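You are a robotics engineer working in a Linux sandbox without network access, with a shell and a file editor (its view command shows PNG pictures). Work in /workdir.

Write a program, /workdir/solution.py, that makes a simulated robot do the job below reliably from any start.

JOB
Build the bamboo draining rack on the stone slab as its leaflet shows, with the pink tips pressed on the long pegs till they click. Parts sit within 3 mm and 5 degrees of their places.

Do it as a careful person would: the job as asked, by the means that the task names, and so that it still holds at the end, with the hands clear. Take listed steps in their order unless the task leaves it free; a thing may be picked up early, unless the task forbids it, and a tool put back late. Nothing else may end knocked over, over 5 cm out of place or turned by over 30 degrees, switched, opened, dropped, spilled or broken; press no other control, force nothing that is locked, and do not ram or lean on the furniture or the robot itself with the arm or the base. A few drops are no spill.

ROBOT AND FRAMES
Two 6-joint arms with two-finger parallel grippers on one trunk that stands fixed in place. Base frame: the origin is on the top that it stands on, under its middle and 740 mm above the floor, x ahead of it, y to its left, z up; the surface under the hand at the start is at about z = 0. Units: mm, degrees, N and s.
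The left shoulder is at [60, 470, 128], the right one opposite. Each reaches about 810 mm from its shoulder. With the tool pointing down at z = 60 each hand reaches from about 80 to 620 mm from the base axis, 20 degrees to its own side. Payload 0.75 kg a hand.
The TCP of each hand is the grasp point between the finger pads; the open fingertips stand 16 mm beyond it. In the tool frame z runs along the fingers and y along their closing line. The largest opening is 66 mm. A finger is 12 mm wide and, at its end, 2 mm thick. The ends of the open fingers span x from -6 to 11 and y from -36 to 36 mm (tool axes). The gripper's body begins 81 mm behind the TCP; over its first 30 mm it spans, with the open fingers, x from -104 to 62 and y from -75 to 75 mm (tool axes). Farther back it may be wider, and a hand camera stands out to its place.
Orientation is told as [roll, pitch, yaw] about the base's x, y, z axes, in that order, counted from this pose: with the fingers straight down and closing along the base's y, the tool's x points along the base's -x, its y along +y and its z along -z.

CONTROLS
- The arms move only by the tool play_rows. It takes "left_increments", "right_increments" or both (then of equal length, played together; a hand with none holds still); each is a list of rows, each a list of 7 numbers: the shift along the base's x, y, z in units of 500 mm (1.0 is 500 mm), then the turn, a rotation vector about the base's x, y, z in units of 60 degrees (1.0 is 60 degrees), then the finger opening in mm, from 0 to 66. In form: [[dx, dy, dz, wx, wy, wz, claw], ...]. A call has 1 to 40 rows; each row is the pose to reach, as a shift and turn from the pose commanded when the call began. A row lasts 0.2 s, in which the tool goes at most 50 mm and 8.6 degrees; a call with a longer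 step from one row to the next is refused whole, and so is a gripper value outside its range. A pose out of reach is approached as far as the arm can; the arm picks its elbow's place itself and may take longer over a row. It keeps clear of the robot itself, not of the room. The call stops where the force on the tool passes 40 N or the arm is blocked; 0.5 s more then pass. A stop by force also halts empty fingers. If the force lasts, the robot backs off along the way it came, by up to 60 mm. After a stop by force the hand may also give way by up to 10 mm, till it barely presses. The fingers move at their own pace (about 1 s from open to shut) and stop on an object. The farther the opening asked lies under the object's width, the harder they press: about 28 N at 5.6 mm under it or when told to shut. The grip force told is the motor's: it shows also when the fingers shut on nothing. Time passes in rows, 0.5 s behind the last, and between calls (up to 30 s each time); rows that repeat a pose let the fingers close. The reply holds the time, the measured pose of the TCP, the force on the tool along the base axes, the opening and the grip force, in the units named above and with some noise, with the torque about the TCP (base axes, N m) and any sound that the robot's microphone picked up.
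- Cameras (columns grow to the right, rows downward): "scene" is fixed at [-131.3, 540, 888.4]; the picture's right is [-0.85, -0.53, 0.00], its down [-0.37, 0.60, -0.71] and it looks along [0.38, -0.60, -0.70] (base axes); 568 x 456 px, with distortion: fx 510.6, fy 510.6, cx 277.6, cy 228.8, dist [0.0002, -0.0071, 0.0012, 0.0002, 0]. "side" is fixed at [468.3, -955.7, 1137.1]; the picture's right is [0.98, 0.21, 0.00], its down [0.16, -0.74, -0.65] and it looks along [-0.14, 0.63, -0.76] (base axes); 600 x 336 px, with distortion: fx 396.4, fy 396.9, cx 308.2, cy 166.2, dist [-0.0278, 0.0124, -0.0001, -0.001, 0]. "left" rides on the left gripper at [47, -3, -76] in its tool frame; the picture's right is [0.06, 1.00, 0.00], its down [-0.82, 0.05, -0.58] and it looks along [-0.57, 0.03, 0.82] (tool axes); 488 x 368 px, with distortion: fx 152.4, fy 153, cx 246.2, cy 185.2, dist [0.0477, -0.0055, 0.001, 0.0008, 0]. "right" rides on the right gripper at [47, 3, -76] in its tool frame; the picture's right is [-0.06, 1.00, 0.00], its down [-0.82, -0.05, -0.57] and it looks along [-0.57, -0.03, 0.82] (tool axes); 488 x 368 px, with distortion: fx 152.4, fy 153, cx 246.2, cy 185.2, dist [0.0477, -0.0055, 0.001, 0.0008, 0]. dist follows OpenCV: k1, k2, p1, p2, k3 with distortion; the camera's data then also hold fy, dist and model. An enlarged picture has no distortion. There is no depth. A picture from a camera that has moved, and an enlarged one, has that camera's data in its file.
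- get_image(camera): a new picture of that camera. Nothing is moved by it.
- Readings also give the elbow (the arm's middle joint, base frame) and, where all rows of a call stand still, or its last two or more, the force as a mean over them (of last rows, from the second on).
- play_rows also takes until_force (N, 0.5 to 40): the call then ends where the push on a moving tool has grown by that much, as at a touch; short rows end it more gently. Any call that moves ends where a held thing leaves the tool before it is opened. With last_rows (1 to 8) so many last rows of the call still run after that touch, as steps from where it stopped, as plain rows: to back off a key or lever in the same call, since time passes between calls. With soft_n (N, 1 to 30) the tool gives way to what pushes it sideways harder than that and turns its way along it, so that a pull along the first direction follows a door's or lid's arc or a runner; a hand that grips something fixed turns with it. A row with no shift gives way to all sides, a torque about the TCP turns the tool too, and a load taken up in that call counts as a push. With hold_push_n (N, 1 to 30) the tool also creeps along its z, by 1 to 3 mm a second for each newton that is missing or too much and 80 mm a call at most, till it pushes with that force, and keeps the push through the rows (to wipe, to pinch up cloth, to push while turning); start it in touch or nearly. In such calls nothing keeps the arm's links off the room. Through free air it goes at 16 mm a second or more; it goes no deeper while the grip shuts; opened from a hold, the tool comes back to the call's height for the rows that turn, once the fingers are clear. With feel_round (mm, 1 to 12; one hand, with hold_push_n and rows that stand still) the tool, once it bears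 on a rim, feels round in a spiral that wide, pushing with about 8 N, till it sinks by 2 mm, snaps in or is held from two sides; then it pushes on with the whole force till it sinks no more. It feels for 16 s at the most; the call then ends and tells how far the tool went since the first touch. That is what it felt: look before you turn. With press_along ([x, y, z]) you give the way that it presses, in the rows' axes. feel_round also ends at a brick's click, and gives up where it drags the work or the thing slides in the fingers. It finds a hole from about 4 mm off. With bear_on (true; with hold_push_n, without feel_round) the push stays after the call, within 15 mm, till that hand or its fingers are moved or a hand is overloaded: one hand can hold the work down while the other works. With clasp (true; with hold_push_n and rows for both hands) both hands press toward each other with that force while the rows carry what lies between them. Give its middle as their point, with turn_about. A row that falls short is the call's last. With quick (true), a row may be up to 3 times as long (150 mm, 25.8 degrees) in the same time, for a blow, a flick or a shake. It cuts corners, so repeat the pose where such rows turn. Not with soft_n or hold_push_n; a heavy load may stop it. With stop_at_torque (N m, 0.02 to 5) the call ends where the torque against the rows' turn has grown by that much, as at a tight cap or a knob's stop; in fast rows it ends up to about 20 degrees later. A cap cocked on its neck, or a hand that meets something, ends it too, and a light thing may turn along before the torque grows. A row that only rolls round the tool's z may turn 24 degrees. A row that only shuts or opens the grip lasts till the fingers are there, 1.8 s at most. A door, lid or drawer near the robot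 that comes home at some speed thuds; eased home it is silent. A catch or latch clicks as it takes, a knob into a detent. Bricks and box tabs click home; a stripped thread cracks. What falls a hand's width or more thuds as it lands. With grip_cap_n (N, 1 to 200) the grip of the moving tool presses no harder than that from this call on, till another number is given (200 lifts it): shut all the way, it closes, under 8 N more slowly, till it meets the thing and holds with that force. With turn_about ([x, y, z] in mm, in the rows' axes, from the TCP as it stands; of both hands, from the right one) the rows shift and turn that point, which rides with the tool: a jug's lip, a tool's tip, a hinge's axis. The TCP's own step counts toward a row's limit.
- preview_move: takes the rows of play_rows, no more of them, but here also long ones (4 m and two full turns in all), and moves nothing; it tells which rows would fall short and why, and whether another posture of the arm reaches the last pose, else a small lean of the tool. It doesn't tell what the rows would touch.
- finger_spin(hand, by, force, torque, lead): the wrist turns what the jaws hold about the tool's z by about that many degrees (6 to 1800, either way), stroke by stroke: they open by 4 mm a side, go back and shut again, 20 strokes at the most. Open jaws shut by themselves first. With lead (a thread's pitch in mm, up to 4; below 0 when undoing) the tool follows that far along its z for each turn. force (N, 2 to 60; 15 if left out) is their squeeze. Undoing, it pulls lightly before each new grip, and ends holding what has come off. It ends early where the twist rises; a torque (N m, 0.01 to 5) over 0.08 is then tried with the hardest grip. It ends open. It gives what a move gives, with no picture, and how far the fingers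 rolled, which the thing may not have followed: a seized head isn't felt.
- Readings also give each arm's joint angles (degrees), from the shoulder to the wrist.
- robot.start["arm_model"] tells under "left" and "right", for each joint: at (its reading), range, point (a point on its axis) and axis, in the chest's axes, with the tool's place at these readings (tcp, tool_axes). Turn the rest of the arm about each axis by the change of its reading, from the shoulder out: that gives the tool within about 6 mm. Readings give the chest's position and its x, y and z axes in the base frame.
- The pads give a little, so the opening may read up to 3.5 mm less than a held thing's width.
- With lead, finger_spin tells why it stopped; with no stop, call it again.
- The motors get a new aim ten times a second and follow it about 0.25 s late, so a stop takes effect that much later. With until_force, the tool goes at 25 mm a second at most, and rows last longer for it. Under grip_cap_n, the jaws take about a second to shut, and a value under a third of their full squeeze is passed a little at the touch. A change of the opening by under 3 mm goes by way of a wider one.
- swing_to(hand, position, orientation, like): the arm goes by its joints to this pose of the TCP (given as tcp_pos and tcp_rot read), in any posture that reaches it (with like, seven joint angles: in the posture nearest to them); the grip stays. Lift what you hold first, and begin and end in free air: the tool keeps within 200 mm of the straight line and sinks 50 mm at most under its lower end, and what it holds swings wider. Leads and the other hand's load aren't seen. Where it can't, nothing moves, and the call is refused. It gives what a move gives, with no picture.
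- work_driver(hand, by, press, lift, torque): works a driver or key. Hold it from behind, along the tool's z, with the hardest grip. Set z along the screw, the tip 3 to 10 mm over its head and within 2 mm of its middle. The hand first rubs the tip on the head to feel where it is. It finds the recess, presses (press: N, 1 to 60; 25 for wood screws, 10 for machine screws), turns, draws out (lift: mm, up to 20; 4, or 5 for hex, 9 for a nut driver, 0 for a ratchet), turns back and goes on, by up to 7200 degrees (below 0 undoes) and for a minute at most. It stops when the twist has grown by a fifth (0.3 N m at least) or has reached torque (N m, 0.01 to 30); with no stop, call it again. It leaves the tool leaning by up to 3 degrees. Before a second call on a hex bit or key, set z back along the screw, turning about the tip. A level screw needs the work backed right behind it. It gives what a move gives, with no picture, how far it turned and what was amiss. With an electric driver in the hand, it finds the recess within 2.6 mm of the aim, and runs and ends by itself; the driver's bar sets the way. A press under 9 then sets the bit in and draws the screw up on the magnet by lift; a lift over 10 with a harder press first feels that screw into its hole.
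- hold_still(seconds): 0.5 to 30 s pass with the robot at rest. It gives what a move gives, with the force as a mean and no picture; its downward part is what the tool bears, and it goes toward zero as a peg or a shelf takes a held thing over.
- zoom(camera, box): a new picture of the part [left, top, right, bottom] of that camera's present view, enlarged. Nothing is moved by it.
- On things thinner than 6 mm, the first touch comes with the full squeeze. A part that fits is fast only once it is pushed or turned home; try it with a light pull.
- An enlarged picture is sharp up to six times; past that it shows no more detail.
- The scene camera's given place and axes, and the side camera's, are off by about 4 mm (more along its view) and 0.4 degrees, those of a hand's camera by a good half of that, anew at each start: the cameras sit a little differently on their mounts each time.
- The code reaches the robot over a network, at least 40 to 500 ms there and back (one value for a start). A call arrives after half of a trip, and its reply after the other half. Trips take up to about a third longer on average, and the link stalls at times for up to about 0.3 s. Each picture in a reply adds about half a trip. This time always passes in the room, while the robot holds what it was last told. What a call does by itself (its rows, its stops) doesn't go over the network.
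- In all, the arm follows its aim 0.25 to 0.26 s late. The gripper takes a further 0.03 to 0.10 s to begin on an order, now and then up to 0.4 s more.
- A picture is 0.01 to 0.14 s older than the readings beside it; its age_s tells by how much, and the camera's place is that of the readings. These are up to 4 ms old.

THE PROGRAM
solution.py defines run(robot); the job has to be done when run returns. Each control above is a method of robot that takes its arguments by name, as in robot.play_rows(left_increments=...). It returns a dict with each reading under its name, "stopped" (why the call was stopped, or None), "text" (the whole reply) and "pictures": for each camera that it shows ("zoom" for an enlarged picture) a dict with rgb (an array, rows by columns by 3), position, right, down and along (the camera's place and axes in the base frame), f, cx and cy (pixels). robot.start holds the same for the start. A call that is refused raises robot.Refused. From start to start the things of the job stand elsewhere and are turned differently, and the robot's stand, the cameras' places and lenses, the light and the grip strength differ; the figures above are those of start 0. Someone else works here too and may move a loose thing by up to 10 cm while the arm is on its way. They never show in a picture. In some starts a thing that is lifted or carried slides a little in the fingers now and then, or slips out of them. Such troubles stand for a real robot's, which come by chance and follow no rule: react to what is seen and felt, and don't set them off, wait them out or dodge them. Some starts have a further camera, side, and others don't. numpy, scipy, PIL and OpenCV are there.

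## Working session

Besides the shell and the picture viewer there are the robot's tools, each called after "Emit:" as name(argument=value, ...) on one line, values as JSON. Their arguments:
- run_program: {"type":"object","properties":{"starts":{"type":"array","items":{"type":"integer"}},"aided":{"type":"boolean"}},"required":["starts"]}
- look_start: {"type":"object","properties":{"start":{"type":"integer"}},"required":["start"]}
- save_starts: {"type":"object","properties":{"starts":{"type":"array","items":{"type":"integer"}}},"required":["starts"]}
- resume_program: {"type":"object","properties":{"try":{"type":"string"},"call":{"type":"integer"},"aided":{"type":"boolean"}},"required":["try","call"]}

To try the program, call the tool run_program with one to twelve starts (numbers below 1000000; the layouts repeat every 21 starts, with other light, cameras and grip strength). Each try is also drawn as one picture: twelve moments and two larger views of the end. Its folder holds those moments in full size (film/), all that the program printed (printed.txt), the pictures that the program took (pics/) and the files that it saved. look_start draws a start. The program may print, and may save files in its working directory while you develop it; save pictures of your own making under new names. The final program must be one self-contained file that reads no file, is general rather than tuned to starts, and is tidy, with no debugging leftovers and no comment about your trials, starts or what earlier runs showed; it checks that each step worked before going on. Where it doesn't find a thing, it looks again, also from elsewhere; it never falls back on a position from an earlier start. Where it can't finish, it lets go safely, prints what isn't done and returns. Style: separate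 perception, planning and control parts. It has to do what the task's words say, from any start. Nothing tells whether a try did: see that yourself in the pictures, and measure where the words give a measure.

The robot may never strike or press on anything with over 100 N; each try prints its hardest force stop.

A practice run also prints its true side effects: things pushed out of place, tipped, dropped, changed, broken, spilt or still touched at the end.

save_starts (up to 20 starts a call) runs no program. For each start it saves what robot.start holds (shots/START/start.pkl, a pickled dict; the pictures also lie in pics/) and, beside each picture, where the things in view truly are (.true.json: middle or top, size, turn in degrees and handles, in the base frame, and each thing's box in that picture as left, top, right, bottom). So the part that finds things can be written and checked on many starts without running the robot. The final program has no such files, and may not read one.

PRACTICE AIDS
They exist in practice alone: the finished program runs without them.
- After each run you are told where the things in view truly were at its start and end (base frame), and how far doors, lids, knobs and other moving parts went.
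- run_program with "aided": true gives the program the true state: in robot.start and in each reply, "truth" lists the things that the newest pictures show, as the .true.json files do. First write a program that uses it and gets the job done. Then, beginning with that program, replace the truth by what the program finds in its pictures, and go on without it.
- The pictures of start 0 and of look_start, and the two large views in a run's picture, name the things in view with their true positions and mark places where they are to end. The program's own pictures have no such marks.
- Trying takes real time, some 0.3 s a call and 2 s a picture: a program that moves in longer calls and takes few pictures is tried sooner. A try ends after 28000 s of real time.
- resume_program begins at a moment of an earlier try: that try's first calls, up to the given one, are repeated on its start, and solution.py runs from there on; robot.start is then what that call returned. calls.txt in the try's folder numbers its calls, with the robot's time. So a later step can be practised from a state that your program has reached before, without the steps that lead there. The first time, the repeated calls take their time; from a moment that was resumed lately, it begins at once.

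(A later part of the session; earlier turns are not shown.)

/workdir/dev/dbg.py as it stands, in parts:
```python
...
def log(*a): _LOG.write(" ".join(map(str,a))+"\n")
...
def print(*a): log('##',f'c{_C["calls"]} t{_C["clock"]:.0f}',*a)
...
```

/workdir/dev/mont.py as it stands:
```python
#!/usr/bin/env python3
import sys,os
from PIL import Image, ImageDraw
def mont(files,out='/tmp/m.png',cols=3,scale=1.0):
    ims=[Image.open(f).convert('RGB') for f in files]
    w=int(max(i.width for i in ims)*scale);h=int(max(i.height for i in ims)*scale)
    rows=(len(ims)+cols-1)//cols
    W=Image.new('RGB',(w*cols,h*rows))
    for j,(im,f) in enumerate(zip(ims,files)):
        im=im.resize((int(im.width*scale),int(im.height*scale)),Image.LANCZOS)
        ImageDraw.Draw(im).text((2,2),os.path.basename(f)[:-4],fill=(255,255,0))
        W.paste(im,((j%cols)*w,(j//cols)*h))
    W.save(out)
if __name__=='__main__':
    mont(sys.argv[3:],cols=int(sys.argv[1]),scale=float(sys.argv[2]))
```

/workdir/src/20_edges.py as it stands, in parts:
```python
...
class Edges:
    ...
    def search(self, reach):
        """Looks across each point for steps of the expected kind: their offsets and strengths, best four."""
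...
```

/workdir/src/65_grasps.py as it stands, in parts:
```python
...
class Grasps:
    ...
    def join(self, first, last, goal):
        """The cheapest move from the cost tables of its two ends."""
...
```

```bash
cd /workdir; sed -n 697,790p runs/042_start31/log.txt | cut -c1-170; ls runs/042_start31/ov | tail -50 | tr '\n' ' '
```

```text
PICK c677 t1275 right short peg at [ 329. -335.    6.] cost 0.2 tilt 0 yaw 104 spin 150 aside -0 at [ 0.  0. 54.] tool [-0.  0. -1.]
    look 680 r f152 0.3s ra9 ra8 pl9 ba9 ba9 ba9 ba9 ho5 L9 L8 L8 S9 S8 S6 S8
    look 680 r f152 0.1s ho5 S9 S9
    look 680 r f152 0.1s ho0 S0 S0
    look 680 r f152 0.1s ho0 S0 S0
    look 680 r f152 0.1s ho0 S0 S0
    look 680 r f152 0.1s ho0 S0 S0
    look 681 r f436 0.1s ra9 pl9 ho2 S9 S4
   glide w31.6 F[ 1.  1. -1.] off[-0.38  1.11 -0.19] dq [-0.28 -0.05  0.02  0.1   0.03 -0.12]
   glide w10.6 F[-1.  0. -2.] off[-2.92 -0.59 -2.98] dq [-0.03 -0.09 -0.53 -0.2   0.07  0.16]
  held [ 1.58 -0.01 -0.26  0.    0.1   0.11] w10.6 F[-1.  0. -2.] off[-2.92 -0.59 -2.98]
    look 689 r f152 0.2s sl3 ra9 ra9 pl9 ba5 ba9 ba7 ba9 L9 S9 S9 ti9 ti8
    look 689 r f465 0.2s sl0 ra9 ba9 ba9 ba9 S9 S9
   SIGHT4 short peg 0.96 slid [-0.01  0.1  -0.65  0.24  0.03  0.02]
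 INSERT [ 0. 50. 20.] stretch 0.82 w10.6 F[4. 3. 0.] err[ 1.2  -2.63 40.22 -0.02  0.16 -0.28]
    look 693 r f152 0.2s sl9 ra9 ra9 pl9 ba9 ba8 ba8 L5 S7 S9 ti9
    look 693 r f465 0.2s sl4 ra9 ra9 ba9 ba9 ba9 S9
   SIGHT2 short peg 0.86 slid [ 0.13  0.09 -0.26  0.06 -0.17  0.02]
   glide w10.6 F[1. 1. 1.] err[ 0.09 -1.58 28.38  0.02 -0.02 -0.24] dq [ 0.21 -0.03  0.13 -0.03 -0.08 -0.02]
    look 695 r f465 0.3s sl2 ra9 ba9 ba9 ba9 S7
   glide w10.6 F[ 1.  0. -0.] err[-0.98 -0.93 26.01  0.12  0.16 -0.14] dq [ 0.19 -0.02 -0.06 -0.09 -0.09  0.08]
   glide w10.6 F[-0. -2. -2.] err[-1.7  -0.49 25.61  0.19  0.28 -0.04] dq [ 0.18 -0.01 -0.16 -0.14 -0.14  0.18]
   glide w10.6 F[-1.  0.  0.] err[-0.7   0.62 25.71  0.12  0.16 -0.03] dq [-0.01 -0.03 -0.11 -0.09 -0.04 -0.02]
   lower 20.0 w10.6 F[1. 0. 0.] err[ 0.67 -0.23 21.41 -0.09 -0.21  0.09]
   lower 0 w10.6 F[2. 1. 2.] err[ 0.3   0.25 -0.07  0.09 -0.05  0.08]
    look 702 r f152 0.3s sl9 ra9 ra8 pl8 ba9 ba9 ba6 L9 S1 S9 S9
    look 702 r f465 0.2s sl7 ra9 ba9 ba9 ba9 S1 S9
    look 702 r f152 0.0s S3
    look 702 r f465 0.1s S4
    look 702 r f152 0.1s 
    look 702 r f465 0.1s S4
   SIGHT3 short peg 0.40 slid [-1.37 -0.02  2.02  0.07 -7.96 -0.04]
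  inserted False w10.6 F[2. 1. 2.] err[-10.21  -2.2    3.11  -1.93   7.66   0.05] tool [10.41  0.54 -3.17]
  recover w10.6 F[2. 1. 2.] err[-10.21  -2.2    3.11  -1.93   7.66   0.05]
## c702 t1323 setback: the short peg doesn't go in
== checkpoint 703 short peg
    look 708 r f152 0.2s ra9 ra9 ba9 ba9 ba9 L8 S3 S8 S9 ti9
    look 708 r f462 0.1s ra9 ba9 ba9 S9 S8
    look 708 r f152 0.1s S9
    look 708 r f462 0.0s S9
   SIGHT4 short peg 0.96 slid [ 0.94 -0.17 -2.24 -0.79 10.06 -0.06]
  recover w10.6 F[0. 0. 1.] err[ 50.4  -52.81  47.02   2.75 -10.21  15.41]
## c708 t1330 setback: the short peg has slid in the fingers
== checkpoint 709 short peg
    look 715 r f152 0.3s ra8 ra9 pl9 ba8 ba7 ba8 S9 S9 S9 cu2
    look 715 r f462 0.1s ra9 pl9 ba4 ba9 S9 S9
   SIGHT4 short peg 0.96 slid [-0.97 -0.01  1.67 -0.13  0.28 -0.02]
 INSERT [ 0. 50. 20.] stretch 0.80 w10.6 F[2. 3. 1.] err[-0.4   1.75 40.61 -0.19 -0.11 -0.12]
    look 719 r f152 0.2s sl9 ra8 ra9 pl9 ba9 ba7 ba9 S7 S9 cu2
    look 719 r f462 0.1s sl9 ra9 ra9 pl9 ba6 ba9 S6
    look 719 r f152 0.1s S7
    look 719 r f462 0.1s S6
   SIGHT2 short peg 0.71 slid [-0.05 -0.06  0.08  0.03 -0.02 -0.04]
   glide w10.6 F[ 0.  0. -1.] err[ 0.31  1.07 28.09  0.1  -0.01  0.13] dq [ 0.08 -0.03  0.07  0.08  0.02  0.19]
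    look 721 r f462 0.2s sl9 ra6 ra9 pl9 ba8 ba9 S6
   glide w10.6 F[2. 2. 1.] err[-0.61  0.71 27.67  0.09  0.23  0.03] dq [ 0.07  0.09  0.08 -0.09  0.05  0.13]
   lower 20.0 w10.6 F[-0. -1. -1.] err[-1.1   0.17 21.76  0.08  0.23  0.05]
   lower 0 w10.6 F[0. 0. 4.] err[-0.94 -0.75  0.58 -0.09 -0.01  0.23]
    look 726 r f152 0.2s sl9 ra9 ra9 pl8 ba7 ba9 S4 S9 S9
    look 726 r f462 0.1s sl9 ra9 pl9 ba9 S5
    look 726 r f152 0.1s S7
    look 726 r f462 0.1s S4
    look 726 r f152 0.1s S8
    look 726 r f462 0.1s S5
   SIGHT3 short peg 0.68 slid [-3.68  0.06  4.38  1.19 -1.97 -0.1 ]
  inserted False w10.6 F[0. 0. 4.] err[-6.39 -0.61  5.81  0.69  2.15  0.09] tool [ 6.52  1.16 -5.58]
  recover w10.6 F[0. 0. 4.] err[-6.39 -0.61  5.81  0.69  2.15  0.09]
## c726 t1360 setback: the short peg doesn't go in
== checkpoint 727 short peg
    look 732 r f152 0.3s ra9 ra9 pl7 ba8 ba9 ba0 ba9 ho9 L9 L9 S2 S7 S8 S9
    look 732 r f465 0.2s ra9 ba6 ba0 S2
    look 732 r f152 0.1s S0
    look 732 r f465 0.1s S1
    look 732 r f152 0.1s S0
    look 732 r f465 0.1s S3
    look 732 r f152 0.1s S2
    look 732 r f465 0.1s S0
   SIGHT4 short peg 0.23 slid [-0.01 -0.    0.01  0.    0.01 -0.  ]
  recover w10.6 F[-0.  1.  1.] err[  -2.36 -167.5    47.09    0.3     0.44   14.93]
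## c732 t1368 setback: the short peg can't be made out in the hand
== checkpoint 733 short peg
 SETDOWN [  90.   -100.      0.09] 75.25816441951375
   lower -1 w10.6 F[1. 1. 9.] err[ -34.16 -261.41  -14.64    0.36    0.73  164.89]
  released
    look 741 r f152 0.2s ra9 ra9 ba8 ba0 ba8 L9 L5 S3 S9
SEEK short peg [ 90.31 -94.26   0.09] [([89.0, -93.0, 40.0], -13.0, 0), ([349.0, -86.0, 60.0], 2.0, 0), ([249.0, -86.0, 60.0], 1.0, 0), ([331.0, -383.0, 46.0], -77.0, 0)]
    look 744 r f152 0.2s ra9 ra9 pl9 ba9 ba0 ba8 S7 S9 S6
    look 745 r f465 0.1s ra9 ba9 ba6 S6
 FOUND [ 90.45 -93.79  40.09] [-0.01  0.01  1.  ] [([89.0, -93.0, 40.0], -13.0, 0), ([349.0, -86.0, 60.0], 2.0, 0), ([249.0, -86.0, 60.0], 1.0, 0), ([331.0, -383.0, 46.0]
== checkpoint 745 short peg
PICK c747 t1393 right short peg at [ 90. -94.   0.] cost 0.1 tilt 0 yaw 75 spin 165 aside 0 at [ 0.  0. 54.] tool [ 0.01  0.01 -1.  ]
    look 750 r f152 0.2s ra9 ra9 ba6 ba0 S3 S9 S9
    look 751 r f465 0.1s S4
   glide w31.6 F[-0. -2. -1.] off[-0.16  0.22  1.23] dq [-0.11  0.15  0.04  0.18 -0.06  0.04]
634.jpg 640.jpg 645.jpg 650.jpg 651.jpg 659.jpg 663.jpg 665.jpg 670.jpg 675.jpg 680.jpg 681.jpg 689.jpg 693.jpg 695.jpg 702.jpg 708.jpg 715.jpg 719.jpg 721.jpg 726.jpg 732.jpg 741.jpg 744.jpg 745.jpg 750.jpg 751.jpg 757.jpg 761.jpg 763.jpg 768.jpg 773.jpg 778.jpg 779.jpg 787.jpg 791.jpg 793.jpg 799.jpg 805.jpg 809.jpg 811.jpg 816.jpg 821.jpg 826.jpg 827.jpg 834.jpg 838.jpg 840.jpg 845.jpg 850.jpg 
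```

```bash
cd /workdir; for s in 21 22 23 31 89 94; do echo "== $s"; grep -a "SIGHT3\|inserted\|^DROP" runs/042_start$s/log.txt | grep -a -A1 "SIGHT3\|^DROP" | grep -av "^--" | sed 's/  */ /g; s/ F\[[^]]*\]//; s/ tool.*//' | awk '/SIGHT3/{printf "%s", $0; next}{print}' | cut -c1-175; done
```

```text
== 21
 SIGHT3 long peg 0.80 slid [ 0.15 0.01 -0.09 -0.07 0.25 0.01] inserted True w10.6 err[ 0.07 0.76 -1.01 0.07 -0.02 -0.35]
 SIGHT3 long peg 0.43 slid [-0.32 -0.06 -0.11 0.13 0.26 -0.01] inserted True w10.3 err[-2.03 -0.34 0.86 0.24 0.18 -0.09]
DROP forced miss long peg -7.0
 SIGHT3 long peg 0.78 slid [-4.34 0.02 5.37 -0.52 -6.86 -0.03] inserted False w10.9 err[-9.73 2.42 22.74 -0.57 4.64 -0.12]
 SIGHT3 long peg 0.72 slid [-0.43 0.04 -1.26 0.15 0.74 0. ] inserted True w10.9 err[ 0.49 0.38 -0.41 0.15 -0.56 -0.07]
 SIGHT3 long peg 0.58 slid [ 0.05 0. 0.08 -0.03 -0.16 -0. ] inserted True w10.8 err[-0.42 -0.41 0.06 -0.1 -0.01 0.05]
 SIGHT3 short peg 0.69 slid [-0.03 0.04 -0.15 -0.02 0.05 0. ] inserted True w10.3 err[ 0.07 0.53 -0.13 0.11 0.07 0.21]
 SIGHT3 short peg 0.60 slid [-0.02 0.04 -0.06 -0.03 0.04 0.01] inserted True w10.6 err[ 1.1 0.33 -0.86 0.04 0.07 0.17]
DROP forced miss short peg 6.0
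 SIGHT3 short peg 0.63 slid [ 15.62 0.08 1.66 -0.98 -25.83 0.04] inserted False w11.0 err[-0.69 0.52 17.85 -1.31 23.32 0.05]
 SIGHT3 short peg 0.81 slid [ 0.03 -0.03 0.31 -0.01 0.07 -0.01] inserted True w10.9 err[ 0.07 0.08 0.91 -0.06 -0.23 0.02]
 SIGHT3 short peg 0.59 slid [-1.62 -0.03 1.14 0.19 -4.41 -0.02] inserted False w10.3 err[-4.88 -4.42 1.54 -2.91 3.13 -0.29]
 SIGHT3 short peg 0.77 slid [-0.81 0.07 0.76 -0.08 -0.25 0. ] inserted True w10.3 err[-0.89 -1.62 1.05 -0.34 0.24 0.18]
 SIGHT3 cup 0.43 slid [-0.04 0.03 0.15 -0.03 -0.03 0.01] inserted True w41.8 err[-0.1 -0.5 0.3 0.04 0.08 -0.15]
== 22
 SIGHT3 long peg 0.87 slid [ 0.14 0.01 -0.07 -0.02 0.19 0.01] inserted True w10.8 err[-0.3 0.44 -1.57 0.04 0.01 -0. ]
DROP forced miss long peg -7.0
 SIGHT3 long peg 0.49 slid [ 0.26 0.01 7.73 -0.08 -5.61 0. ] inserted False w10.9 err[-4.28 0.41 16.9 -0.41 4.37 0.13]
 SIGHT3 long peg 0.70 slid [-0.07 0.03 0.34 0. 0.03 -0. ] inserted True w10.9 err[ 0.63 -0. -1.24 0. -0.05 0.1 ]
 SIGHT3 long peg 0.61 slid [-0.07 -0. 0.06 -0.08 -0.19 0. ] inserted True w10.8 err[ 0.14 1. -1.02 0.06 0.03 0.09]
 SIGHT3 long peg 0.45 slid [ 0.32 -0.06 -0.05 0.07 0.12 -0.01] inserted True w10.8 err[-0.18 0.17 -1.4 0.1 0.18 -0.1 ]
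 SIGHT3 short peg 0.65 slid [ 0.04 0.04 -0.37 -0.02 0.2 0. ] inserted True w10.8 err[-0.98 0.68 -1.82 0.15 -0.14 -0.04]
 SIGHT3 short peg 0.68 slid [ 0.59 -0.01 1.16 -0.49 5.24 0.09] inserted False w10.6 err[ 6.71 1.38 0.26 1.06 -5.04 -0.02]
 SIGHT3 short peg 0.42 slid [-0.18 0.07 0.15 -0.16 -0.02 0.02] inserted False w10.6 err[ 9.22 1.59 9.51 0.24 -1.79 -0.04]
 SIGHT3 short peg 0.87 slid [ 5.47 0.02 5.99 -0.61 -6.92 0.17] inserted False w10.6 err[ 8.27 1.79 20.56 -1.67 4.12 -0.18]
 SIGHT3 short peg 1.00 slid [ 0.54 -0. -0.42 -0. 0.1 0.01] inserted True w10.8 err[ 1.56 -0.01 -0.66 0.08 -0.25 -0.05]
DROP forced miss short peg 6.0
 SIGHT3 short peg 0.35 slid [32.68 -0.42 9.83 0.07 -6.8 -0.54] inserted False w10.7 err[20.39 0.29 13.28 0.12 7.74 -0.55]
 SIGHT3 short peg 0.11 slid [ 0. 0. -0. 0. 0. 0.] inserted False w10.7 err[ 6.51 0.21 6.85 -0.23 -1.18 -0.25]
 SIGHT3 short peg 0.62 slid [ 6.9 -0.04 7.71 -0.03 -1.52 -0.01] inserted True w10.9 err[-4.79 2.27 7.81 -0.72 -1.3 -0.02]
 SIGHT3 short peg 0.91 slid [ 3.39 -0.02 7.5 -0.14 -5.6 0.09] inserted False w10.8 err[ 5.39 2.85 22.28 -1.75 2.49 -0.22]
 SIGHT3 short peg 0.66 slid [ 2.32 -0.08 5.67 0.14 -4.1 -0.01] inserted False w10.8 err[-0.04 7.64 19.83 0.08 3. 0.56]
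 SIGHT3 short peg 0.89 slid [ 1.98 -0.12 -1.43 -0.09 -1.76 0.24] inserted False w10.8 err[ 8.22 4.72 11.54 -0.61 -0.07 0.14]
 SIGHT3 short peg 1.00 slid [ 4.76 0.1 7.77 -0.13 -1.01 0.09] inserted False w10.6 err[ 4.75 -0.09 21.85 -0.18 -0.6 -0.21]
 SIGHT3 short peg 0.87 slid [-0.28 -0.03 -0.15 0.03 0.08 0.03] inserted True w10.6 err[ 0.46 0.25 -0.19 -0.13 -0.12 0.42]
 SIGHT3 cup 0.43 slid [-0.01 0.01 0.13 0. 0.04 0. ] inserted True w42.2 err[-0.33 -0.14 0.11 -0. 0.03 0.02]
== 23
DROP forced miss long peg 6.0
 SIGHT3 long peg 0.60 slid [ 6.93 -0.03 3.65 -0.43 -2.7 -0.05] inserted False w10.7 err[ 9.7 0.05 23.92 -0.37 0.14 -0.2 ]
 SIGHT3 long peg 0.87 slid [ 0.05 0.04 -0.03 -0.02 0.46 0.01] inserted True w10.7 err[-0.57 0.3 -0.2 0.02 -0.33 0.24]
 SIGHT3 long peg 0.56 slid [ 0.11 -0.03 0.05 0.03 0.19 -0.01] inserted True w10.8 err[ 0.63 0.24 -0.9 -0.04 -0.14 -0.07]
 SIGHT3 long peg 0.66 slid [ 0.13 -0.01 0.09 0.12 -0.09 -0. ] inserted True w10.6 err[ 0.18 0.13 -0.14 0.1 -0.04 0.05]
 SIGHT3 long peg 0.44 slid [ 0.24 0.02 -0.05 -0. 0.01 0. ] inserted True w10.5 err[ 0.16 0.16 -0.35 0.01 -0.06 -0.04]
 SIGHT3 short peg 0.64 slid [-0.05 0.02 0.17 -0.02 -0.18 0.01] inserted True w10.6 err[-0.09 0.28 -0.38 0.08 0.33 -0.18]
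DROP forced miss short peg 7.0
 SIGHT3 short peg 0.73 slid [ 8.75 -0. 6.6 -0.48 -3.27 0.07] inserted False w10.9 err[17.15 3.67 24.52 -1.32 0.21 0.13]
 SIGHT3 short peg 0.93 slid [-0.12 -0.01 0.26 -0.05 0.07 0.01] inserted True w10.9 err[ 0.14 0.2 0.43 -0.01 0.19 0.3 ]
 SIGHT3 short peg 0.68 slid [-0.02 0.02 0.21 -0.01 0.15 0. ] inserted True w10.4 err[-0.06 0.29 0.11 0.01 -0.08 -0.02]
 SIGHT3 short peg 0.58 slid [-1.34 -0.11 2.75 0.31 -6.85 -0.07] inserted False w10.5 err[-9.03 -1.74 3.79 -1.48 6.68 0.04]
 SIGHT3 short peg 0.68 slid [-2.25 -0.06 0.93 0.21 -3.62 -0.05] inserted False w10.5 err[-6.61 -1.12 2.03 -0.9 3.5 0.05]
 SIGHT3 short peg 0.24 slid [-0.09 0. -0.42 -0.01 0.14 0. ] inserted True w10.5 err[-1.76 -0.94 -2.05 -0.08 -0.45 0.02]
 SIGHT3 cup 0.45 slid [-0.07 0.02 0.12 -0.03 -0.14 0. ] inserted True w41.8 err[ 0.2 -0.05 0.56 0.02 -0.07 0.05]
== 31
DROP forced miss long peg -6.0
 SIGHT3 long peg 0.74 slid [-1.35 0.03 6.94 -0.5 -5.46 0.12] inserted False w10.7 err[-3.26 -1.75 22.14 -1.24 3.02 -0.04]
 SIGHT3 long peg 0.62 slid [-0.02 0.03 0.08 -0.01 0.34 0.01] inserted True w10.7 err[ 0.44 0.34 -0.71 0.12 -0.21 0.18]
 SIGHT3 long peg 0.83 slid [ 0.05 0. 0.2 0.06 0.06 -0.01] inserted True w10.9 err[ 0.03 0.17 -0.79 0.05 0.16 0.07]
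 SIGHT3 long peg 0.69 slid [-0.2 -0.04 -2.93 0.32 -4.87 -0.07] inserted False w10.8 err[-8.49 -1.19 -1.61 -0.89 4.67 0.1 ]
 SIGHT3 long peg 0.56 slid [ 0.2 -0.03 0.01 -0.1 0.21 0. ] inserted True w10.8 err[-0.42 0.44 -0.37 0.06 -0.09 0.02]
 SIGHT3 long peg 0.46 slid [ 0.08 0.01 0.17 0.03 0.05 -0. ] inserted True w10.8 err[-0.06 0.66 -0.41 0.07 0.13 -0.04]
 SIGHT3 short peg 0.87 slid [-0.33 -0. 0.31 -0.07 -0.35 -0. ] inserted True w10.7 err[-1.32 1.29 -0.66 0.06 0.36 -0.13]
 SIGHT3 short peg 0.62 slid [ 0.09 0.03 -0.05 -0.03 -0.09 0.01] inserted True w10.9 err[-0.35 0.78 -0.42 0.16 0.19 0.04]
 SIGHT3 short peg 0.85 slid [ 0.45 0.07 -0.92 -0.52 1.44 0.11] inserted True w10.5 err[ 2.82 -0.13 -1.32 -0.5 -1.3 -0.03]
 SIGHT3 short peg 0.40 slid [-1.37 -0.02 2.02 0.07 -7.96 -0.04] inserted False w10.6 err[-10.21 -2.2 3.11 -1.93 7.66 0.05]
 SIGHT3 short peg 0.68 slid [-3.68 0.06 4.38 1.19 -1.97 -0.1 ] inserted False w10.6 err[-6.39 -0.61 5.81 0.69 2.15 0.09]
 SIGHT3 short peg 0.78 slid [ 1.68 0. -0.84 0.1 2.75 -0. ] inserted True w11.0 err[ 5.35 -0.14 -1.8 0.05 -2.68 -0.1 ]
DROP forced miss short peg 7.0
 SIGHT3 short peg 0.65 slid [13.17 0.05 1.88 -0.05 -3.54 0.05] inserted False w10.7 err[11.06 -1.86 9.52 -0.65 2.81 -0.21]
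 SIGHT3 short peg 0.73 slid [-0.41 -0.02 0.1 0.04 0.21 0.02] inserted True w10.7 err[-1.34 -0.07 -0.82 -0.06 -0.03 -0.09]
 SIGHT3 cup 0.36 slid [ 0.04 -0. 0.11 0.02 0.02 -0. ] inserted True w42.3 err[ 0.56 0.17 0.06 0.11 -0.24 0.11]
== 89
 SIGHT3 long peg 0.68 slid [ 3.41 -0.01 4.97 -0.09 -1.1 0.05] inserted False w10.7 err[ 4.44 4.01 18.84 0.21 -0.31 -0.17]
 SIGHT3 long peg 0.59 slid [ 0.25 0.04 -0.39 -0.1 0.24 -0. ] inserted True w10.7 err[ 1.03 0.37 -0.64 -0.02 -0.18 -0.06]
 SIGHT3 long peg 0.80 slid [-0.19 -0. 0.04 0.03 -0.01 -0.01] inserted True w10.8 err[-1.7 -0.42 -1.16 -0.22 0.23 0.2 ]
 SIGHT3 long peg 0.70 slid [ 0.09 -0. -0.33 -0.14 0.02 0.02] inserted True w10.9 err[-2.7 -0.09 -2.04 -0.17 0.27 0.25]
DROP forced miss long peg 7.0
 SIGHT3 long peg 0.11 slid [ 0. 0. -0. -0. 0. 0.] inserted True w10.4 err[ 5.04 1.1 7.91 -0.03 -1.23 -0.11]
== 94
DROP forced miss long peg 6.0
 SIGHT3 long peg 0.80 slid [ 7.35 -0.04 4.76 -0.13 -2.8 -0. ] inserted False w10.6 err[ 6.68 3.32 23.12 -0.2 0.55 -0.03]
 SIGHT3 long peg 0.74 slid [ 0.12 -0. -0.03 -0.08 0.33 0.01] inserted True w10.6 err[ 0.83 0.29 -0.95 -0.03 -0.29 0.1 ]
 SIGHT3 long peg 0.84 slid [ 0.12 -0. -0.18 -0.06 0.15 0.01] inserted True w10.4 err[-1.76 0.31 -0.91 -0.03 0.18 -0.01]
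 SIGHT3 long peg 0.71 slid [ 0.19 -0.02 0.23 -0.05 -0.14 0.01] inserted True w10.5 err[ 0.57 0.51 -0.96 -0.07 0.16 0.2 ]
 SIGHT3 long peg 0.28 slid [ 0.04 -0.06 -0.03 -0.03 -0.03 -0.01] inserted True w10.7 err[-1.3 -0.02 -0.27 -0.1 0.09 0.09]
 SIGHT3 short peg 0.87 slid [-0.04 -0.06 0.12 0.03 -0.11 -0.01] inserted True w10.4 err[-0.08 0.76 0.33 0.06 0.06 0.05]
 SIGHT3 short peg 0.62 slid [ 0.22 0.02 -0.23 -0.02 0.04 0. ] inserted True w10.4 err[-0.37 0.72 -0.33 0.17 0.18 0.31]
 SIGHT3 short peg 0.69 slid [ 0.06 -0.01 -0.17 0.01 0.1 -0. ] inserted True w10.4 err[-0.05 -0.39 -1.58 -0.13 -0.07 -0.01]
DROP forced miss short peg 7.0
 SIGHT3 short peg 0.72 slid [-13.58 -0.09 -13.27 -0.28 13.47 -0.14] inserted False w10.3 err[ 16.08 2.14 -4.85 -0.92 -15.38 -0.17]
 SIGHT3 short peg 0.00 slid [ 0. -0. -0. 0. -0. -0.] inserted True w10.3 err[ 0.63 1.46 -0.13 -0. -0.18 -0.15]
 SIGHT3 short peg 0.42 slid [-3.27 -0.03 3.18 0.4 -4.73 -0.04] inserted False w10.7 err[-8.16 0.73 4.47 0.31 4.56 -0.19]
 SIGHT3 short peg 0.18 slid [-0. -0. 0. -0. 0. 0.] inserted True w10.6 err[ 1.88 0.46 -0.61 -0.07 -0.25 0.01]
 SIGHT3 cup 0.44 slid [-0. 0. 0.09 0.01 -0.04 0. ] inserted True w42.3 err[-0.24 -0.62 0.14 -0.11 0.21 -0.11]
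```

```bash
cd /workdir; grep -an "^PICK.*long peg\|^##\|^DROP" runs/042_start89/log.txt | cut -c1-130 | head -14; awk '/^PICK.*long peg/{n++} n==1' runs/042_start89/log.txt | grep -av "ho[0-9] L0\|ho0" | cut -c1-150 | head -64
```

```text
245:## c257 t509 setback: the plate has slid in the fingers
253:## c263 t517 setback: the plate has slid in the fingers
268:## c285 t561 setback: the plate isn't where it was
302:PICK c325 t640 right long peg at [ 248. -361.    6.] cost 0.5 tilt 12 yaw 14 spin 135 aside 0 at [-0.  0. 92.] tool [-0.21 -0.
343:## c353 t711 setback: the long peg doesn't go in
369:PICK c377 t748 right long peg at [ 289. -360.    6.] cost 0.3 tilt 12 yaw 14 spin 150 aside 0 at [-0.  0. 92.] tool [-0.21  0.
405:PICK c408 t810 right long peg at [ 330. -361.    6.] cost 0.3 tilt 12 yaw 14 spin 150 aside 0 at [-0.  0. 92.] tool [-0.21  0.
440:PICK c438 t869 right long peg at [ 370. -362.    6.] cost 0.1 tilt 0 yaw 15 spin 165 aside -0 at [ 0.  0. 92.] tool [ 0.  0. -
465:DROP forced miss long peg 7.0
490:## c479 t970 setback: the right arm was stopped: stopped in row 11 (right hand): the held thing left the tool; the commanded p
528:## c510 t1035 setback: the tip doesn't go in
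560:## c534 t1092 setback: the tip doesn't go in
572:## c540 t1101 setback: the tip has slid in the fingers
601:## c566 t1185 setback: the tip doesn't go in
PICK c325 t640 right long peg at [ 248. -361.    6.] cost 0.5 tilt 12 yaw 14 spin 135 aside 0 at [-0.  0. 92.] tool [-0.21 -0.   -0.98]
    look 328 r f152 0.1s ra8 pl8 ba8 ba8 ba6 ba4 ho9 L6 L6 L8 L9 S8 S9 ti9 ti8
    look 328 r f152 0.0s ho9 L6 L6 L8 L9 S8 S9
    look 329 r f408 0.2s ra7 pl9 ho9 L5 L7 L9 L9 S8 S9 S9 ti9
   glide w32.0 F[ 1.  1. -0.] off[-0.88  1.21 -0.63] dq [-0.44 -0.21  0.04  0.05 -0.09 -0.46]
   glide w32.0 F[-1. -1.  0.] off[-0.62 -1.85 -0.13] dq [ 0.33  0.18 -0.11 -0.02 -0.26  0.53]
   glide w32.0 F[ 0. -0. -1.] off[-0.06 -0.7   0.28] dq [ 0.22  0.25 -0.13 -0.1   0.06  0.1 ]
   glide w10.7 F[-2. -1. -2.] off[-0.87 -0.81 -1.77] dq [ 0.07  0.11 -0.41 -0.02  0.24 -0.02]
  held [ 0.83  0.    0.32 -0.03  0.35 -0.12] w10.7 F[-2. -1. -2.] off[-0.87 -0.81 -1.77]
    look 339 r f152 0.1s sl5 ra8 ra9 ba3 ba7 ba8 L6
    look 339 r f466 0.2s sl1 ra9 ba3 ba6 ba9 L3
    look 339 r f152 0.1s L8
    look 339 r f466 0.0s L8
   SIGHT4 long peg 0.85 slid [ 5.96  0.16 -6.52 -0.03 -1.82 -0.06]
 INSERT [-135.   50.   20.] stretch 0.91 w10.7 F[3. 4. 1.] err[-0.6   1.8  35.33 -0.1   0.81  0.38]
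    look 343 r f152 0.1s sl9 ra9 ra9 ba7 ba9 ba6 L7
    look 343 r f466 0.2s sl9 ra9 ba9 ba9 L5
    look 343 r f152 0.1s L8
    look 343 r f466 0.0s L4
   SIGHT2 long peg 0.68 slid [ 0.29  0.04 -0.43 -0.05 -0.32 -0.  ]
   glide w10.7 F[ 3.  3. -0.] err[-1.33  1.04 21.49 -0.16  0.62  0.11] dq [-0.15 -0.62 -0.11  0.03  0.08 -0.05]
    look 345 r f463 0.1s sl9 ra9 ba9 ba9 L6
   glide w10.7 F[-1. -0. -1.] err[-1.61  0.68 23.72 -0.02  0.47 -0.05] dq [-0.07 -0.27  0.   -0.05 -0.19 -0.12]
   glide w10.7 F[2. 3. 1.] err[ 2.17  1.06 27.29  0.06 -0.44 -0.03] dq [-0.09  0.    0.07  0.07  0.37 -0.13]
   glide w10.7 F[2. 4. 1.] err[-0.62  0.82 26.02 -0.04  0.05 -0.05] dq [-0.13  0.02 -0.12  0.07  0.04 -0.19]
   lower 20.0 w10.7 F[-1.  0. -1.] err[-0.85  0.53 21.25 -0.02 -0.04  0.01]
   lower 0 w10.7 F[ 2.  2. 12.] err[ 6.09  3.73 17.3   0.66 -1.95  0.09]
   feel w10.7 F[0. 1. 8.] err[ 4.24  4.51 13.25  0.63 -1.27 -0.2 ]
    look 353 r f152 0.2s sl9 ra9 ra9 ba9 ba9 L2
    look 353 r f463 0.1s L0
    look 353 r f152 0.1s L8
    look 353 r f463 0.0s L5
    look 353 r f152 0.1s L8
    look 353 r f463 0.0s L5
   SIGHT3 long peg 0.68 slid [ 3.41 -0.01  4.97 -0.09 -1.1   0.05]
  inserted False w10.7 F[0. 1. 8.] err[ 4.44  4.01 18.84  0.21 -0.31 -0.17] tool [-10.26   2.83 -16.65]
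  recover w10.7 F[0. 1. 8.] err[ 4.44  4.01 18.84  0.21 -0.31 -0.17]
## c353 t711 setback: the long peg doesn't go in
== checkpoint 354 long peg
    look 359 r f152 0.1s sl4 ra9 ra8 ba7 ba7 ba9 L7
    look 359 r f463 0.1s sl0 ra9 ba3 ba7 ba8 L8
   SIGHT4 long peg 0.82 slid [-0.52  0.01  0.48  0.22 -1.34 -0.12]
 INSERT [-135.   50.   20.] stretch 0.90 w10.7 F[2. 3. 1.] err[ 1.9  -0.52 45.66 -0.18 -0.51  0.18]
    look 363 r f152 0.1s sl8 ra9 ra9 ba9 ba9 L8
    look 363 r f464 0.1s sl4 ra9 ra7 ba9 ba9 L7
   SIGHT2 long peg 0.80 slid [ 0.1   0.01  0.05 -0.06  0.29  0.01]
   glide w10.7 F[2. 3. 0.] err[ 1.14  0.27 28.59  0.06 -0.11  0.  ] dq [-0.   -0.13  0.29 -0.06 -0.07 -0.01]
    look 365 r f463 0.1s sl3 ra9 ba9 ba9 L7
   glide w10.7 F[1. 2. 0.] err[-0.25 -0.31 24.76 -0.05 -0.03  0.04] dq [ 0.01  0.06 -0.43  0.02  0.4   0.09]
   lower 20.0 w10.7 F[1. 0. 1.] err[-1.76  0.02 19.02  0.01  0.18  0.01]
   lower 0 w10.7 F[1. 3. 2.] err[-0.69  0.46 -0.39  0.12  0.18  0.02]
    look 370 r f152 0.1s sl9 ra9 ra9 ba8 ba9 L7
    look 370 r f463 0.1s L4
    look 370 r f152 0.1s L7
    look 370 r f463 0.0s L4
    look 370 r f152 0.1s L7
    look 370 r f463 0.1s L3
   SIGHT3 long peg 0.59 slid [ 0.25  0.04 -0.39 -0.1   0.24 -0.  ]
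  inserted True w10.7 F[1. 3. 2.] err[ 1.03  0.37 -0.64 -0.02 -0.18 -0.06] tool [-0.87  0.09  0.92]
  released
    look 375 r f339 0.1s sl8 ra9 ra8 ba9 ba8 L7
  RESULT long peg [ 1.12  0.46 -2.82 -0.03  0.34 -0.01] true-belief [ 2.65 -3.26] z[20.0, 145.0]
== checkpoint 375 long peg
```

```bash
cd /workdir; for s in 21 22 23 31 89 94; do grep -a -A22 "^DROP" runs/042_start$s/log.txt | grep -a "^DROP\|lower\|feel\|inserted" | sed 's/  */ /g; s/\[ /[/g' | awk '/DROP/{printf "\n%s %s %s: ", $4,$5,$6; on=1; next} on{ if($1=="inserted"){printf "=> %s",$2; on=0} else {match($0,/F\[[^]]*\]/); f=substr($0,RSTART,RLENGTH); match($0,/err\[[^ ]* [^ ]* [^ ]*/); printf "%s %s %s | ", substr($1,1,1), f, substr($0,RSTART+4,RLENGTH-4)}}'; done; echo; cat dev/ins.py
```

```text
long peg -7.0: l F[1. 2. 2.] 0.91 1.09 24.05 | f F[-0. 1. 3.] 1.64 0.59 23.23 | l F[1. 1. 1.] 1.48 -1.12 23.13 | f F[0. -1. 0.] 0.47 -0.97 22.62 | l F[-1. -2. -1.] -0.17 1.22 22.41 | f F[0. 3. 3.] -1.54 3.6 21.99 | l F[-0. 3. 16.] 8.12 2.38 20.36 | f F[2. 3. 15.] 6.9 3.16 17.2 | => False
short peg 6.0: l F[0. -2. 3.] 1.64 -0.43 23.8 | f F[1. 1. 6.] 3.09 -0.05 23.06 | l F[-1. -2. 2.] 0.7 -2.21 23.19 | f F[-2. -1. 4.] 2.83 -1.8 22.58 | l F[1. 2. 6.] 1.48 1.96 22.56 | f F[0. 2. 5.] 1. 3.42 22.19 | l F[0. 1. 2.] 4.03 0.77 21.98 | l F[-1. 3. 17.] 14.79 1.47 15.39 | f F[1. 5. 14.] 14.03 1.65 12.43 | => False
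long peg -7.0: l F[3. 3. 4.] 1.13 -0.79 21.84 | l F[-0. 3. 12.] 6.62 -1.55 14.08 | f F[1. 1. 7.] 5.38 0.24 9.38 | => False
short peg 6.0: l F[-1. -0. 1.] -2.45 -0.07 23.97 | f F[0. 3. 4.] -1.68 -0.76 21.17 | l F[0. 4. 11.] -6.63 -0.01 8.46 | f F[0. 0. 9.] -5.32 -0.24 6.51 | => False
long peg 6.0: l F[-1. -3. -0.] 0.23 -1.38 21.9 | l F[1. 1. 14.] 10.67 0.25 20.62 | f F[-1. -2. 10.] 8.59 0.73 18.81 | => False
short peg 7.0: l F[-0. 1. 1.] 1.73 -0.32 21.8 | l F[-1. 0. 17.] 14.29 2.96 18.88 | f F[1. 4. 15.] 13.64 3.02 16.1 | => False
long peg -6.0: l F[-2. -1. 4.] 3.03 -0.09 23.9 | f F[1. 1. 5.] 2.28 1.25 22.86 | l F[1. 1. 3.] 3.98 -1.31 22.66 | f F[2. 4. 6.] 2.97 -1.36 21.71 | l F[-1. -0. 13.] 10.38 1.62 20.25 | f F[1. 2. 11.] 8.75 2.3 15.94 | => False
short peg 7.0: l F[-1. 1. -0.] -0.35 -0.77 19.46 | l F[-0. -1. 13.] 3.9 -1.93 11.58 | f F[-1. 1. 8.] 2.38 -2.27 7.49 | => False
long peg 7.0: l F[-0. 1. 1.] 1.75 -0.64 22.99 | f F[0. 0. 2.] 0.66 0.15 21.3 | l F[1. 2. 11.] 6.62 0.81 11.74 | f F[1. 1. 9.] 4.89 0.94 7.58 | => True
long peg 6.0: l F[-0. -1. 1.] -1.43 -0.3 21.55 | l F[2. 2. 14.] 8.4 3.42 19.85 | f F[2. 3. 13.] 5.58 2.92 17.01 | => False
short peg 7.0: l F[0. -0. 2.] 1.77 -0.29 23.6 | f F[0. 1. 5.] 2.07 1.22 23.04 | l F[0. 0. 1.] 1.39 -2.43 23.19 | f F[1. 1. 4.] 3.14 -1.33 22.63 | l F[0. 1. 2.] 1.56 3.28 22.45 | f F[2. 3. 5.] 2.2 3.45 21.82 | l F[1. 2. 14.] 9.47 1.84 15.76 | f F[2. 2. 13.] 9.22 2.63 11.79 | => False
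import sys,glob,re,collections,numpy as np
S=collections.defaultdict(collections.Counter); E=collections.defaultdict(list)
for run in sys.argv[1:]:
  for f in glob.glob(f'/workdir/runs/{run}_start*/log.txt'):
    kind=None;seq=[]
    for l in open(f):
        if 'SIGHT2' in l: kind=re.match(r'\s*SIGHT2 ([a-z ]+) ',l)[1]; seq=[]
        elif l.startswith('PICK'): tilt=int(re.search(r'tilt (\d+)',l)[1])
        elif l.startswith('   lower'):
            seq.append('l')
        elif l.startswith('   feel'): seq.append('f')
        elif l.startswith('   peck'): seq.append('p')
        elif l.startswith('  inserted'): S[kind+('*' if tilt>40 else '')][''.join(seq)+l.split()[1][0]]+=1
for k,c in S.items(): print(k,dict(c))
```

```bash
cd /workdir; python3 - <<'E'
import glob,re,collections
for f in sorted(glob.glob('runs/0[23]*_start*/log.txt')):
    kind=None; seq=[]
    for l in open(f,errors='ignore'):
        m=re.match(r'\s*SIGHT2 ([a-z ]+) ',l)
        if m: kind=m[1]; seq=[]
        if l.startswith(('   lower','   feel')):
            m=re.search(r'err\[\s*(\S+)\s+(\S+)\s+(\S+)',l)
            if m: seq.append(l.split()[0][0]+m[3])
        if l.startswith('  inserted') and kind in('long peg','short peg','cup') and seq:
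            if float(seq[-1][1:])>1.8 or len(seq)>2: print(f[5:-8],kind,l.split()[1],' '.join(seq))
E
python3 dev/ins.py 028 030 032 034 038; cd runs/042_start89/ov; python3 /workdir/dev/mont.py 3 0.8 339.jpg 343.jpg 345.jpg 353.jpg 359.jpg 365.jpg
```

```text
028_start14 long peg True l18.53 l1.91 f-3.39
028_start14 long peg True l22.22 f14.53 l-0.51
028_start14 long peg True l22.61 f18.19 l1.7 f-1.74
028_start14 long peg True l22.53 f17.32 l-1.13
028_start16 short peg True l20.47 l6.29 f-1.11
028_start19 long peg True l22.28 f15.64 l-0.68
030_start1 long peg True l23.1 f14.8 l-0.03
030_start17 long peg True l22.03 f16.8 l-0.5
030_start17 short peg True l23.17 f16.41 l0.74
030_start4 long peg True l22.52 f17.47 l0.47
030_start5 short peg True l22.72 f16.54 l1.16
030_start6 long peg True l23.06 f14.63 l-0.66
032_start52 long peg True l22.32 f14.84 l-1.8
032_start53 short peg True l22.3 f15.06 l0.13
032_start55 long peg True l22.14 f16.95 l1.84 f0.25
032_start55 long peg True l23.22 f14.79 l-0.2
032_start55 short peg True l21.36 l6.13 f-1.45
032_start56 short peg True l22.22 f15.85 l-0.18
032_start57 long peg True l22.23 f14.41 l0.51
032_start57 short peg True l22.02 f17.53 l-0.61
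032_start58 long peg True l22.02 f16.97 l0.44
032_start58 long peg True l22.84 f16.42 l0.26
032_start58 cup True l34.79 l3.34 f3.26
032_start60 long peg True l23.75 f17.69 l-0.55
032_start60 short peg True l23.32 f18.29 l6.73 f-0.13
034_start63 long peg True l21.72 l3.33 f-0.98
034_start63 short peg True l20.83 l1.83 f-0.96
034_start65 long peg True l23.35 f17.5 l2.11 f0.03
034_start68 short peg True l21.73 l2.29 f-1.15
034_start69 long peg True l23.62 f16.54 l-0.43
034_start69 long peg True l25.03 f19.32 l1.73 f-0.07
034_start69 short peg True l21.48 l2.06 f-1.17
034_start70 long peg True l20.91 l6.85 f-0.8
034_start72 long peg True l24.2 f14.15 l3.37 f-0.12
034_start72 long peg True l23.82 f16.19 l0.93
034_start72 long peg True l23.23 f18.23 l-1.14
034_start72 short peg True l22.46 f15.65 l-0.03
038_start3 long peg True l22.03 f17.4 l0.46
038_start76 long peg True l22.04 f14. l-1.15
rail {'llT': 63, 'lflT': 18, 'llfT': 1}
bar {'llT': 143, 'lflT': 6, 'llfT': 6, 'lfF': 1, 'lflfT': 5, 'llfF': 1, 'lflflfF': 1}
plate {'llT': 36, 'lflT': 1, 'llfF': 1}
long peg {'llfT': 2, 'lflT': 18, 'lflfT': 5, 'llT': 112}
tip {'lfF': 35, 'lflT': 60, 'llT': 74}
short peg {'llT': 129, 'llfT': 5, 'lflT': 6, 'lflfT': 1}
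cup {'llT': 32, 'llfT': 1}
tip* {'lfF': 9, 'lflT': 4, 'llT': 4, 'lflflflflflT': 1, 'lflflflflfF': 3, 'lflflflfllT': 1}
short peg* {'llT': 6}
long peg* {'llT': 9, 'llfT': 1}
plate* {'llT': 1}
```

View /tmp/m.png

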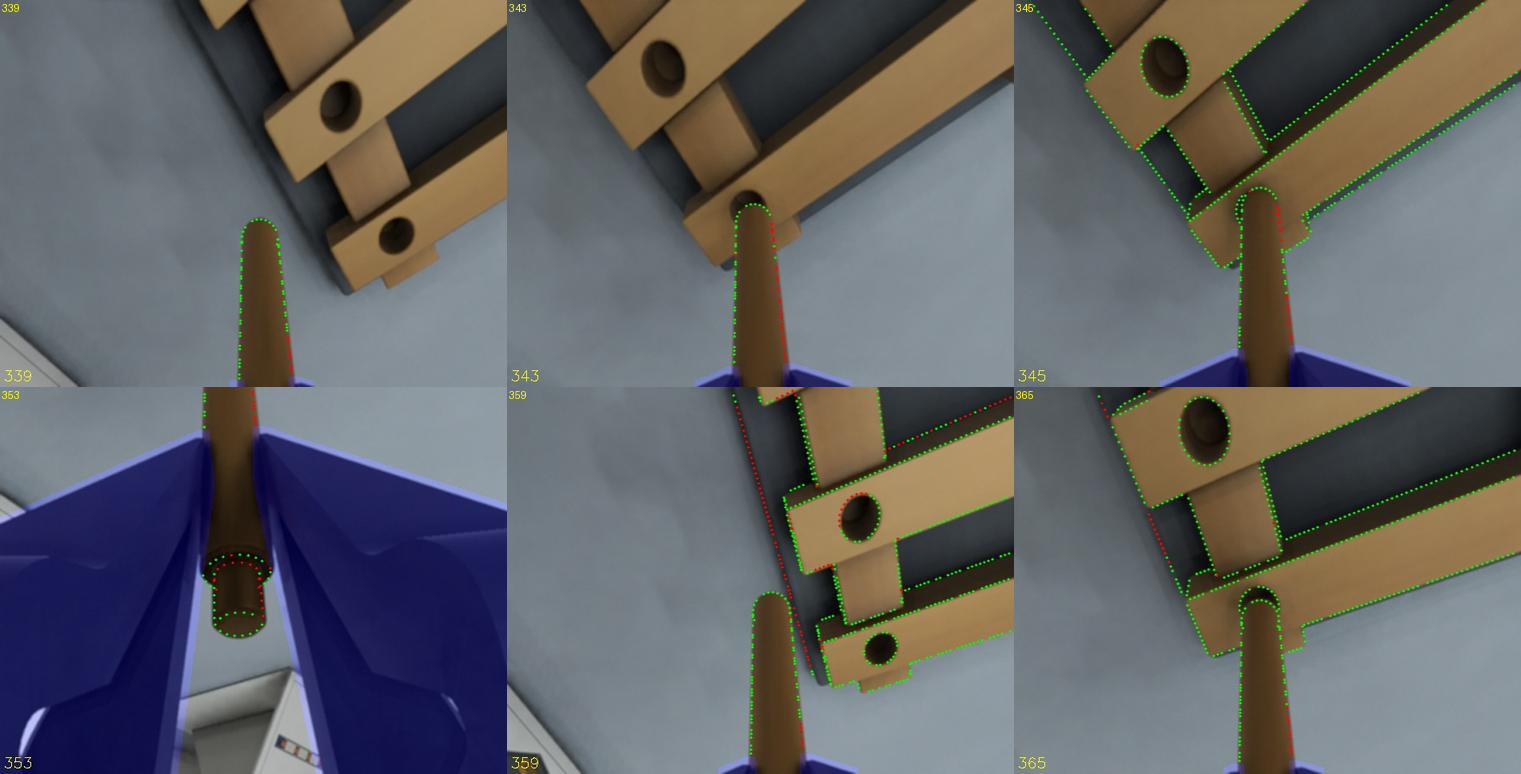

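```bash
cd /workdir; sed -n 465,530p runs/042_start89/log.txt | grep -av "ti[0-9]$" | cut -c1-150; tail -22 runs/042_start89/log.txt | cut -c1-150
```

```text
DROP forced miss long peg 7.0
   lower 20.0 w10.4 F[-0.  1.  1.] err[ 1.75 -0.64 22.99 -0.04 -0.48  0.06]
   feel w10.4 F[0. 0. 2.] err[ 0.66  0.15 21.3   0.1  -0.16 -0.15]
   lower 0 w10.4 F[ 1.  2. 11.] err[ 6.62  0.81 11.74 -0.15 -1.85  0.16]
   feel w10.4 F[1. 1. 9.] err[ 4.89  0.94  7.58 -0.07 -1.24 -0.05]
    look 465 r f152 0.2s sl9 ra9 ra5 ba9 ba8 ba9 L7 L2 L6 L1
    look 465 r f465 0.1s sl9 ra9 ra9 ba1 ba6 L1 L1
    look 465 r f152 0.1s L2
    look 465 r f465 0.1s L0
    look 465 r f152 0.1s L2
    look 465 r f465 0.1s L0
   SIGHT3 long peg 0.11 slid [ 0.  0. -0. -0.  0.  0.]
  inserted True w10.4 F[1. 1. 9.] err[ 5.04  1.1   7.91 -0.03 -1.23 -0.11] tool [-5.19 -0.25 -7.89]
  released
  RESULT long peg [ 5.41  1.09  3.82  0.05 -1.32 -0.16] true-belief [ 2.81 24.09] z[41.0, 165.0]
    look 470 r f284 0.3s sl9 ra9 ra7 ba9 ba9 ba5 ba8 L9 L1 L8 L2
  RESULT long peg [0.   0.   3.82 0.   0.   0.  ] true-belief [ 2.84 28.16] z[41.0, 165.0]
== checkpoint 470 tip
PICK c472 t947 right tip at [ 111. -219.    0.] cost 1.9 tilt 18 yaw 75 spin -75 aside -0 at [-0. -0.  4.] tool [-0.31  0.   -0.95]
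   glide w36.7 F[ 1.  0. -0.] off[-0.22  0.81 -0.31] dq [-0.04 -0.17  0.04 -0.11  0.23  0.32]
  held [-0.22  0.   -0.18  0.01 -0.    0.03] w15.9 F[-0.  1. -0.] off[ 0.01 -0.16 -0.29]
   !! 479 stopped in row 11 (right hand): the held thing left the tool; the commanded pose is now the measured one ['stopped in row 11 (right hand): t
  recover w0.2 F[-0.  3.  1.] off[-234.85 -220.82   -8.38]
## c479 t970 setback: the right arm was stopped: stopped in row 11 (right hand): the held thing left the tool; the commanded pose is now the measured 
SEEK tip [ 112.38 -220.36    0.  ] []
 FOUND [ 112.55 -221.01    9.25] [ 0. -0.  1.] []
== checkpoint 484 tip
PICK c486 t975 right tip at [ 113. -221.   -0.] cost 1.2 tilt 0 yaw 75 spin 270 aside -0 at [0. 0. 4.] tool [-0. -0. -1.]
   glide w37.3 F[ 1.  0. -1.] off[-0.24 -0.45 -0.21] dq [-0.07  0.   -0.06  0.08 -0.02  0.14]
  held [-0.17 -0.01 -0.21  0.    0.04  0.16] w15.8 F[0. 1. 0.] off[-0.46 -0.07 -0.22]
   SIGHT4 tip 0.71 slid [-0.21  0.07  0.74 -0.04  0.06  0.01]
 INSERT [  0.    0.  116.2] stretch 0.88 w15.8 F[1. 0. 2.] err[-1.69  1.27 32.9   0.84 -0.08  0.31]
   SIGHT2 tip 0.71 slid [-0.1   0.02  0.15 -0.    0.08  0.  ]
   glide w15.8 F[-0.  1.  1.] err[-0.27 -0.42 13.23  0.05  0.09  0.05] dq [ 0.02  0.13 -0.11 -0.1   0.01  0.08]
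   glide w15.8 F[-1. -1. -1.] err[ 0.05 -0.4  12.1   0.03  0.01 -0.09] dq [ 0.01  0.12 -0.03 -0.01 -0.06 -0.07]
   lower 4.799999999999997 w15.8 F[-1. -2. -1.] err[ 0.89 -2.57  3.64 -0.41 -0.06 -0.02]
   lower 0 w15.8 F[-0. -1. -1.] err[ 0.31 -1.11 -1.26 -0.5  -0.02 -0.08]
   press w15.8 F[1. 1. 0.] err[ 0.52 -1.45 -6.05 -1.    0.04 -0.07] [ 0.03 -0.    0.33  0.1  -0.21 -0.05]
   press w15.8 F[ 0. -0.  0.] err[ 0.17 -3.36 -8.42 -1.41  0.07 -0.06] [ 0.01  0.35  0.06  0.13 -0.15 -0.07]
   press w15.8 F[-1.  0.  0.] err[ -0.05  -3.94 -10.82  -1.7    0.16  -0.06] [ 0.02  0.5   0.1   0.07 -0.09 -0.05]
   press w15.8 F[0. 1. 1.] err[ -0.73  -4.84 -17.02  -2.55   0.44  -0.06] [ 0.02  0.26  0.26 -0.08 -0.16 -0.04]
   press w15.8 F[2. 1. 1.] err[ -0.89  -6.54 -23.17  -3.37   0.5   -0.04] [-0.    0.2   0.13 -0.02 -0.05 -0.05]
  inserted False w15.8 F[2. 1. 1.] err[ -0.89  -6.54 -23.17  -3.37   0.5   -0.04] tool [ 5.03 -0.67 23.55]
  recover w15.8 F[2. 1. 1.] err[ -0.89  -6.54 -23.17  -3.37   0.5   -0.04]
## c510 t1035 setback: the tip doesn't go in
== checkpoint 511 tip
   glide w16.2 F[ 1. -0.  0.] err[ 0.29 -1.27 10.5  -0.22  0.32 -0.07] dq [ 0.14 -0.07 -0.14 -0.26  0.11  0.2 ]
    look 1048 l f463 0.3s sl9 ra9 ra9 pl9 ba9 ho7 L4 L0 S5 S7 ti3
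   glide w16.2 F[-1.  0.  1.] err[-0.08  0.22  9.76  0.07  0.24  0.06] dq [ 0.05 -0.08 -0.04 -0.17  0.22 -0.01]
   lower 4.799999999999997 w16.2 F[ 1. -1.  2.] err[ 1.02  0.4   9.64  0.27 -0.52 -0.05]
   feel w16.2 F[0. 1. 5.] err[ 0.54  1.79  9.52  0.36 -0.74  0.14]
   lower 4.799999999999997 w16.2 F[-1.  0.  4.] err[ 0.23  2.66  9.37  0.08 -0.61  0.19]
   feel w16.2 F[1. 1. 6.] err[-2.67  4.75  9.4   0.27 -0.63  0.35]
   lower 4.799999999999997 w16.2 F[0. 1. 3.] err[ 0.15 -0.71  9.62  0.21 -0.42  0.37]
   feel w16.2 F[ 0. -1.  6.] err[ 1.24  0.91  9.57  0.49 -0.64  0.41]
   lower 4.799999999999997 w16.2 F[-1.  0.  3.] err[-0.72 -1.43  9.35  0.09 -0.64 -0.09]
   feel w16.2 F[1. 0. 6.] err[-2.79  1.6   9.37  0.32 -0.44  0.15]
   lower 4.799999999999997 w16.2 F[ 1. -1.  3.] err[ 1.98  2.18  9.59 -0.02 -0.5   0.31]
   feel w16.2 F[ 2. -1.  6.] err[ 2.54  2.35  9.53  0.44 -0.64  0.22]
  inserted False w16.2 F[ 2. -1.  6.] err[ 2.54  2.35  9.53  0.44 -0.64  0.22] tool [-9.69  2.38 -1.81]
  recover w16.2 F[ 2. -1.  6.] err[ 2.54  2.35  9.53  0.44 -0.64  0.22]
## c1059 t2361 setback: the tip doesn't go in
  recover w16.2 F[-1.  0.  2.] err[ 2.63  1.47  9.54  0.16 -0.62  0.18]
## c1060 t2362 setback: giving up too many setbacks with a tip
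 SETDOWN [210.   120.     0.11] -164.34068803775574
   lower -1 w16.2 F[-3.  4. 14.] err[ -80.96 -162.84 -131.18    0.03   -0.93  -59.69]
  released
    look 1069 l f152 0.3s ba6 L9 L0 ti2
```

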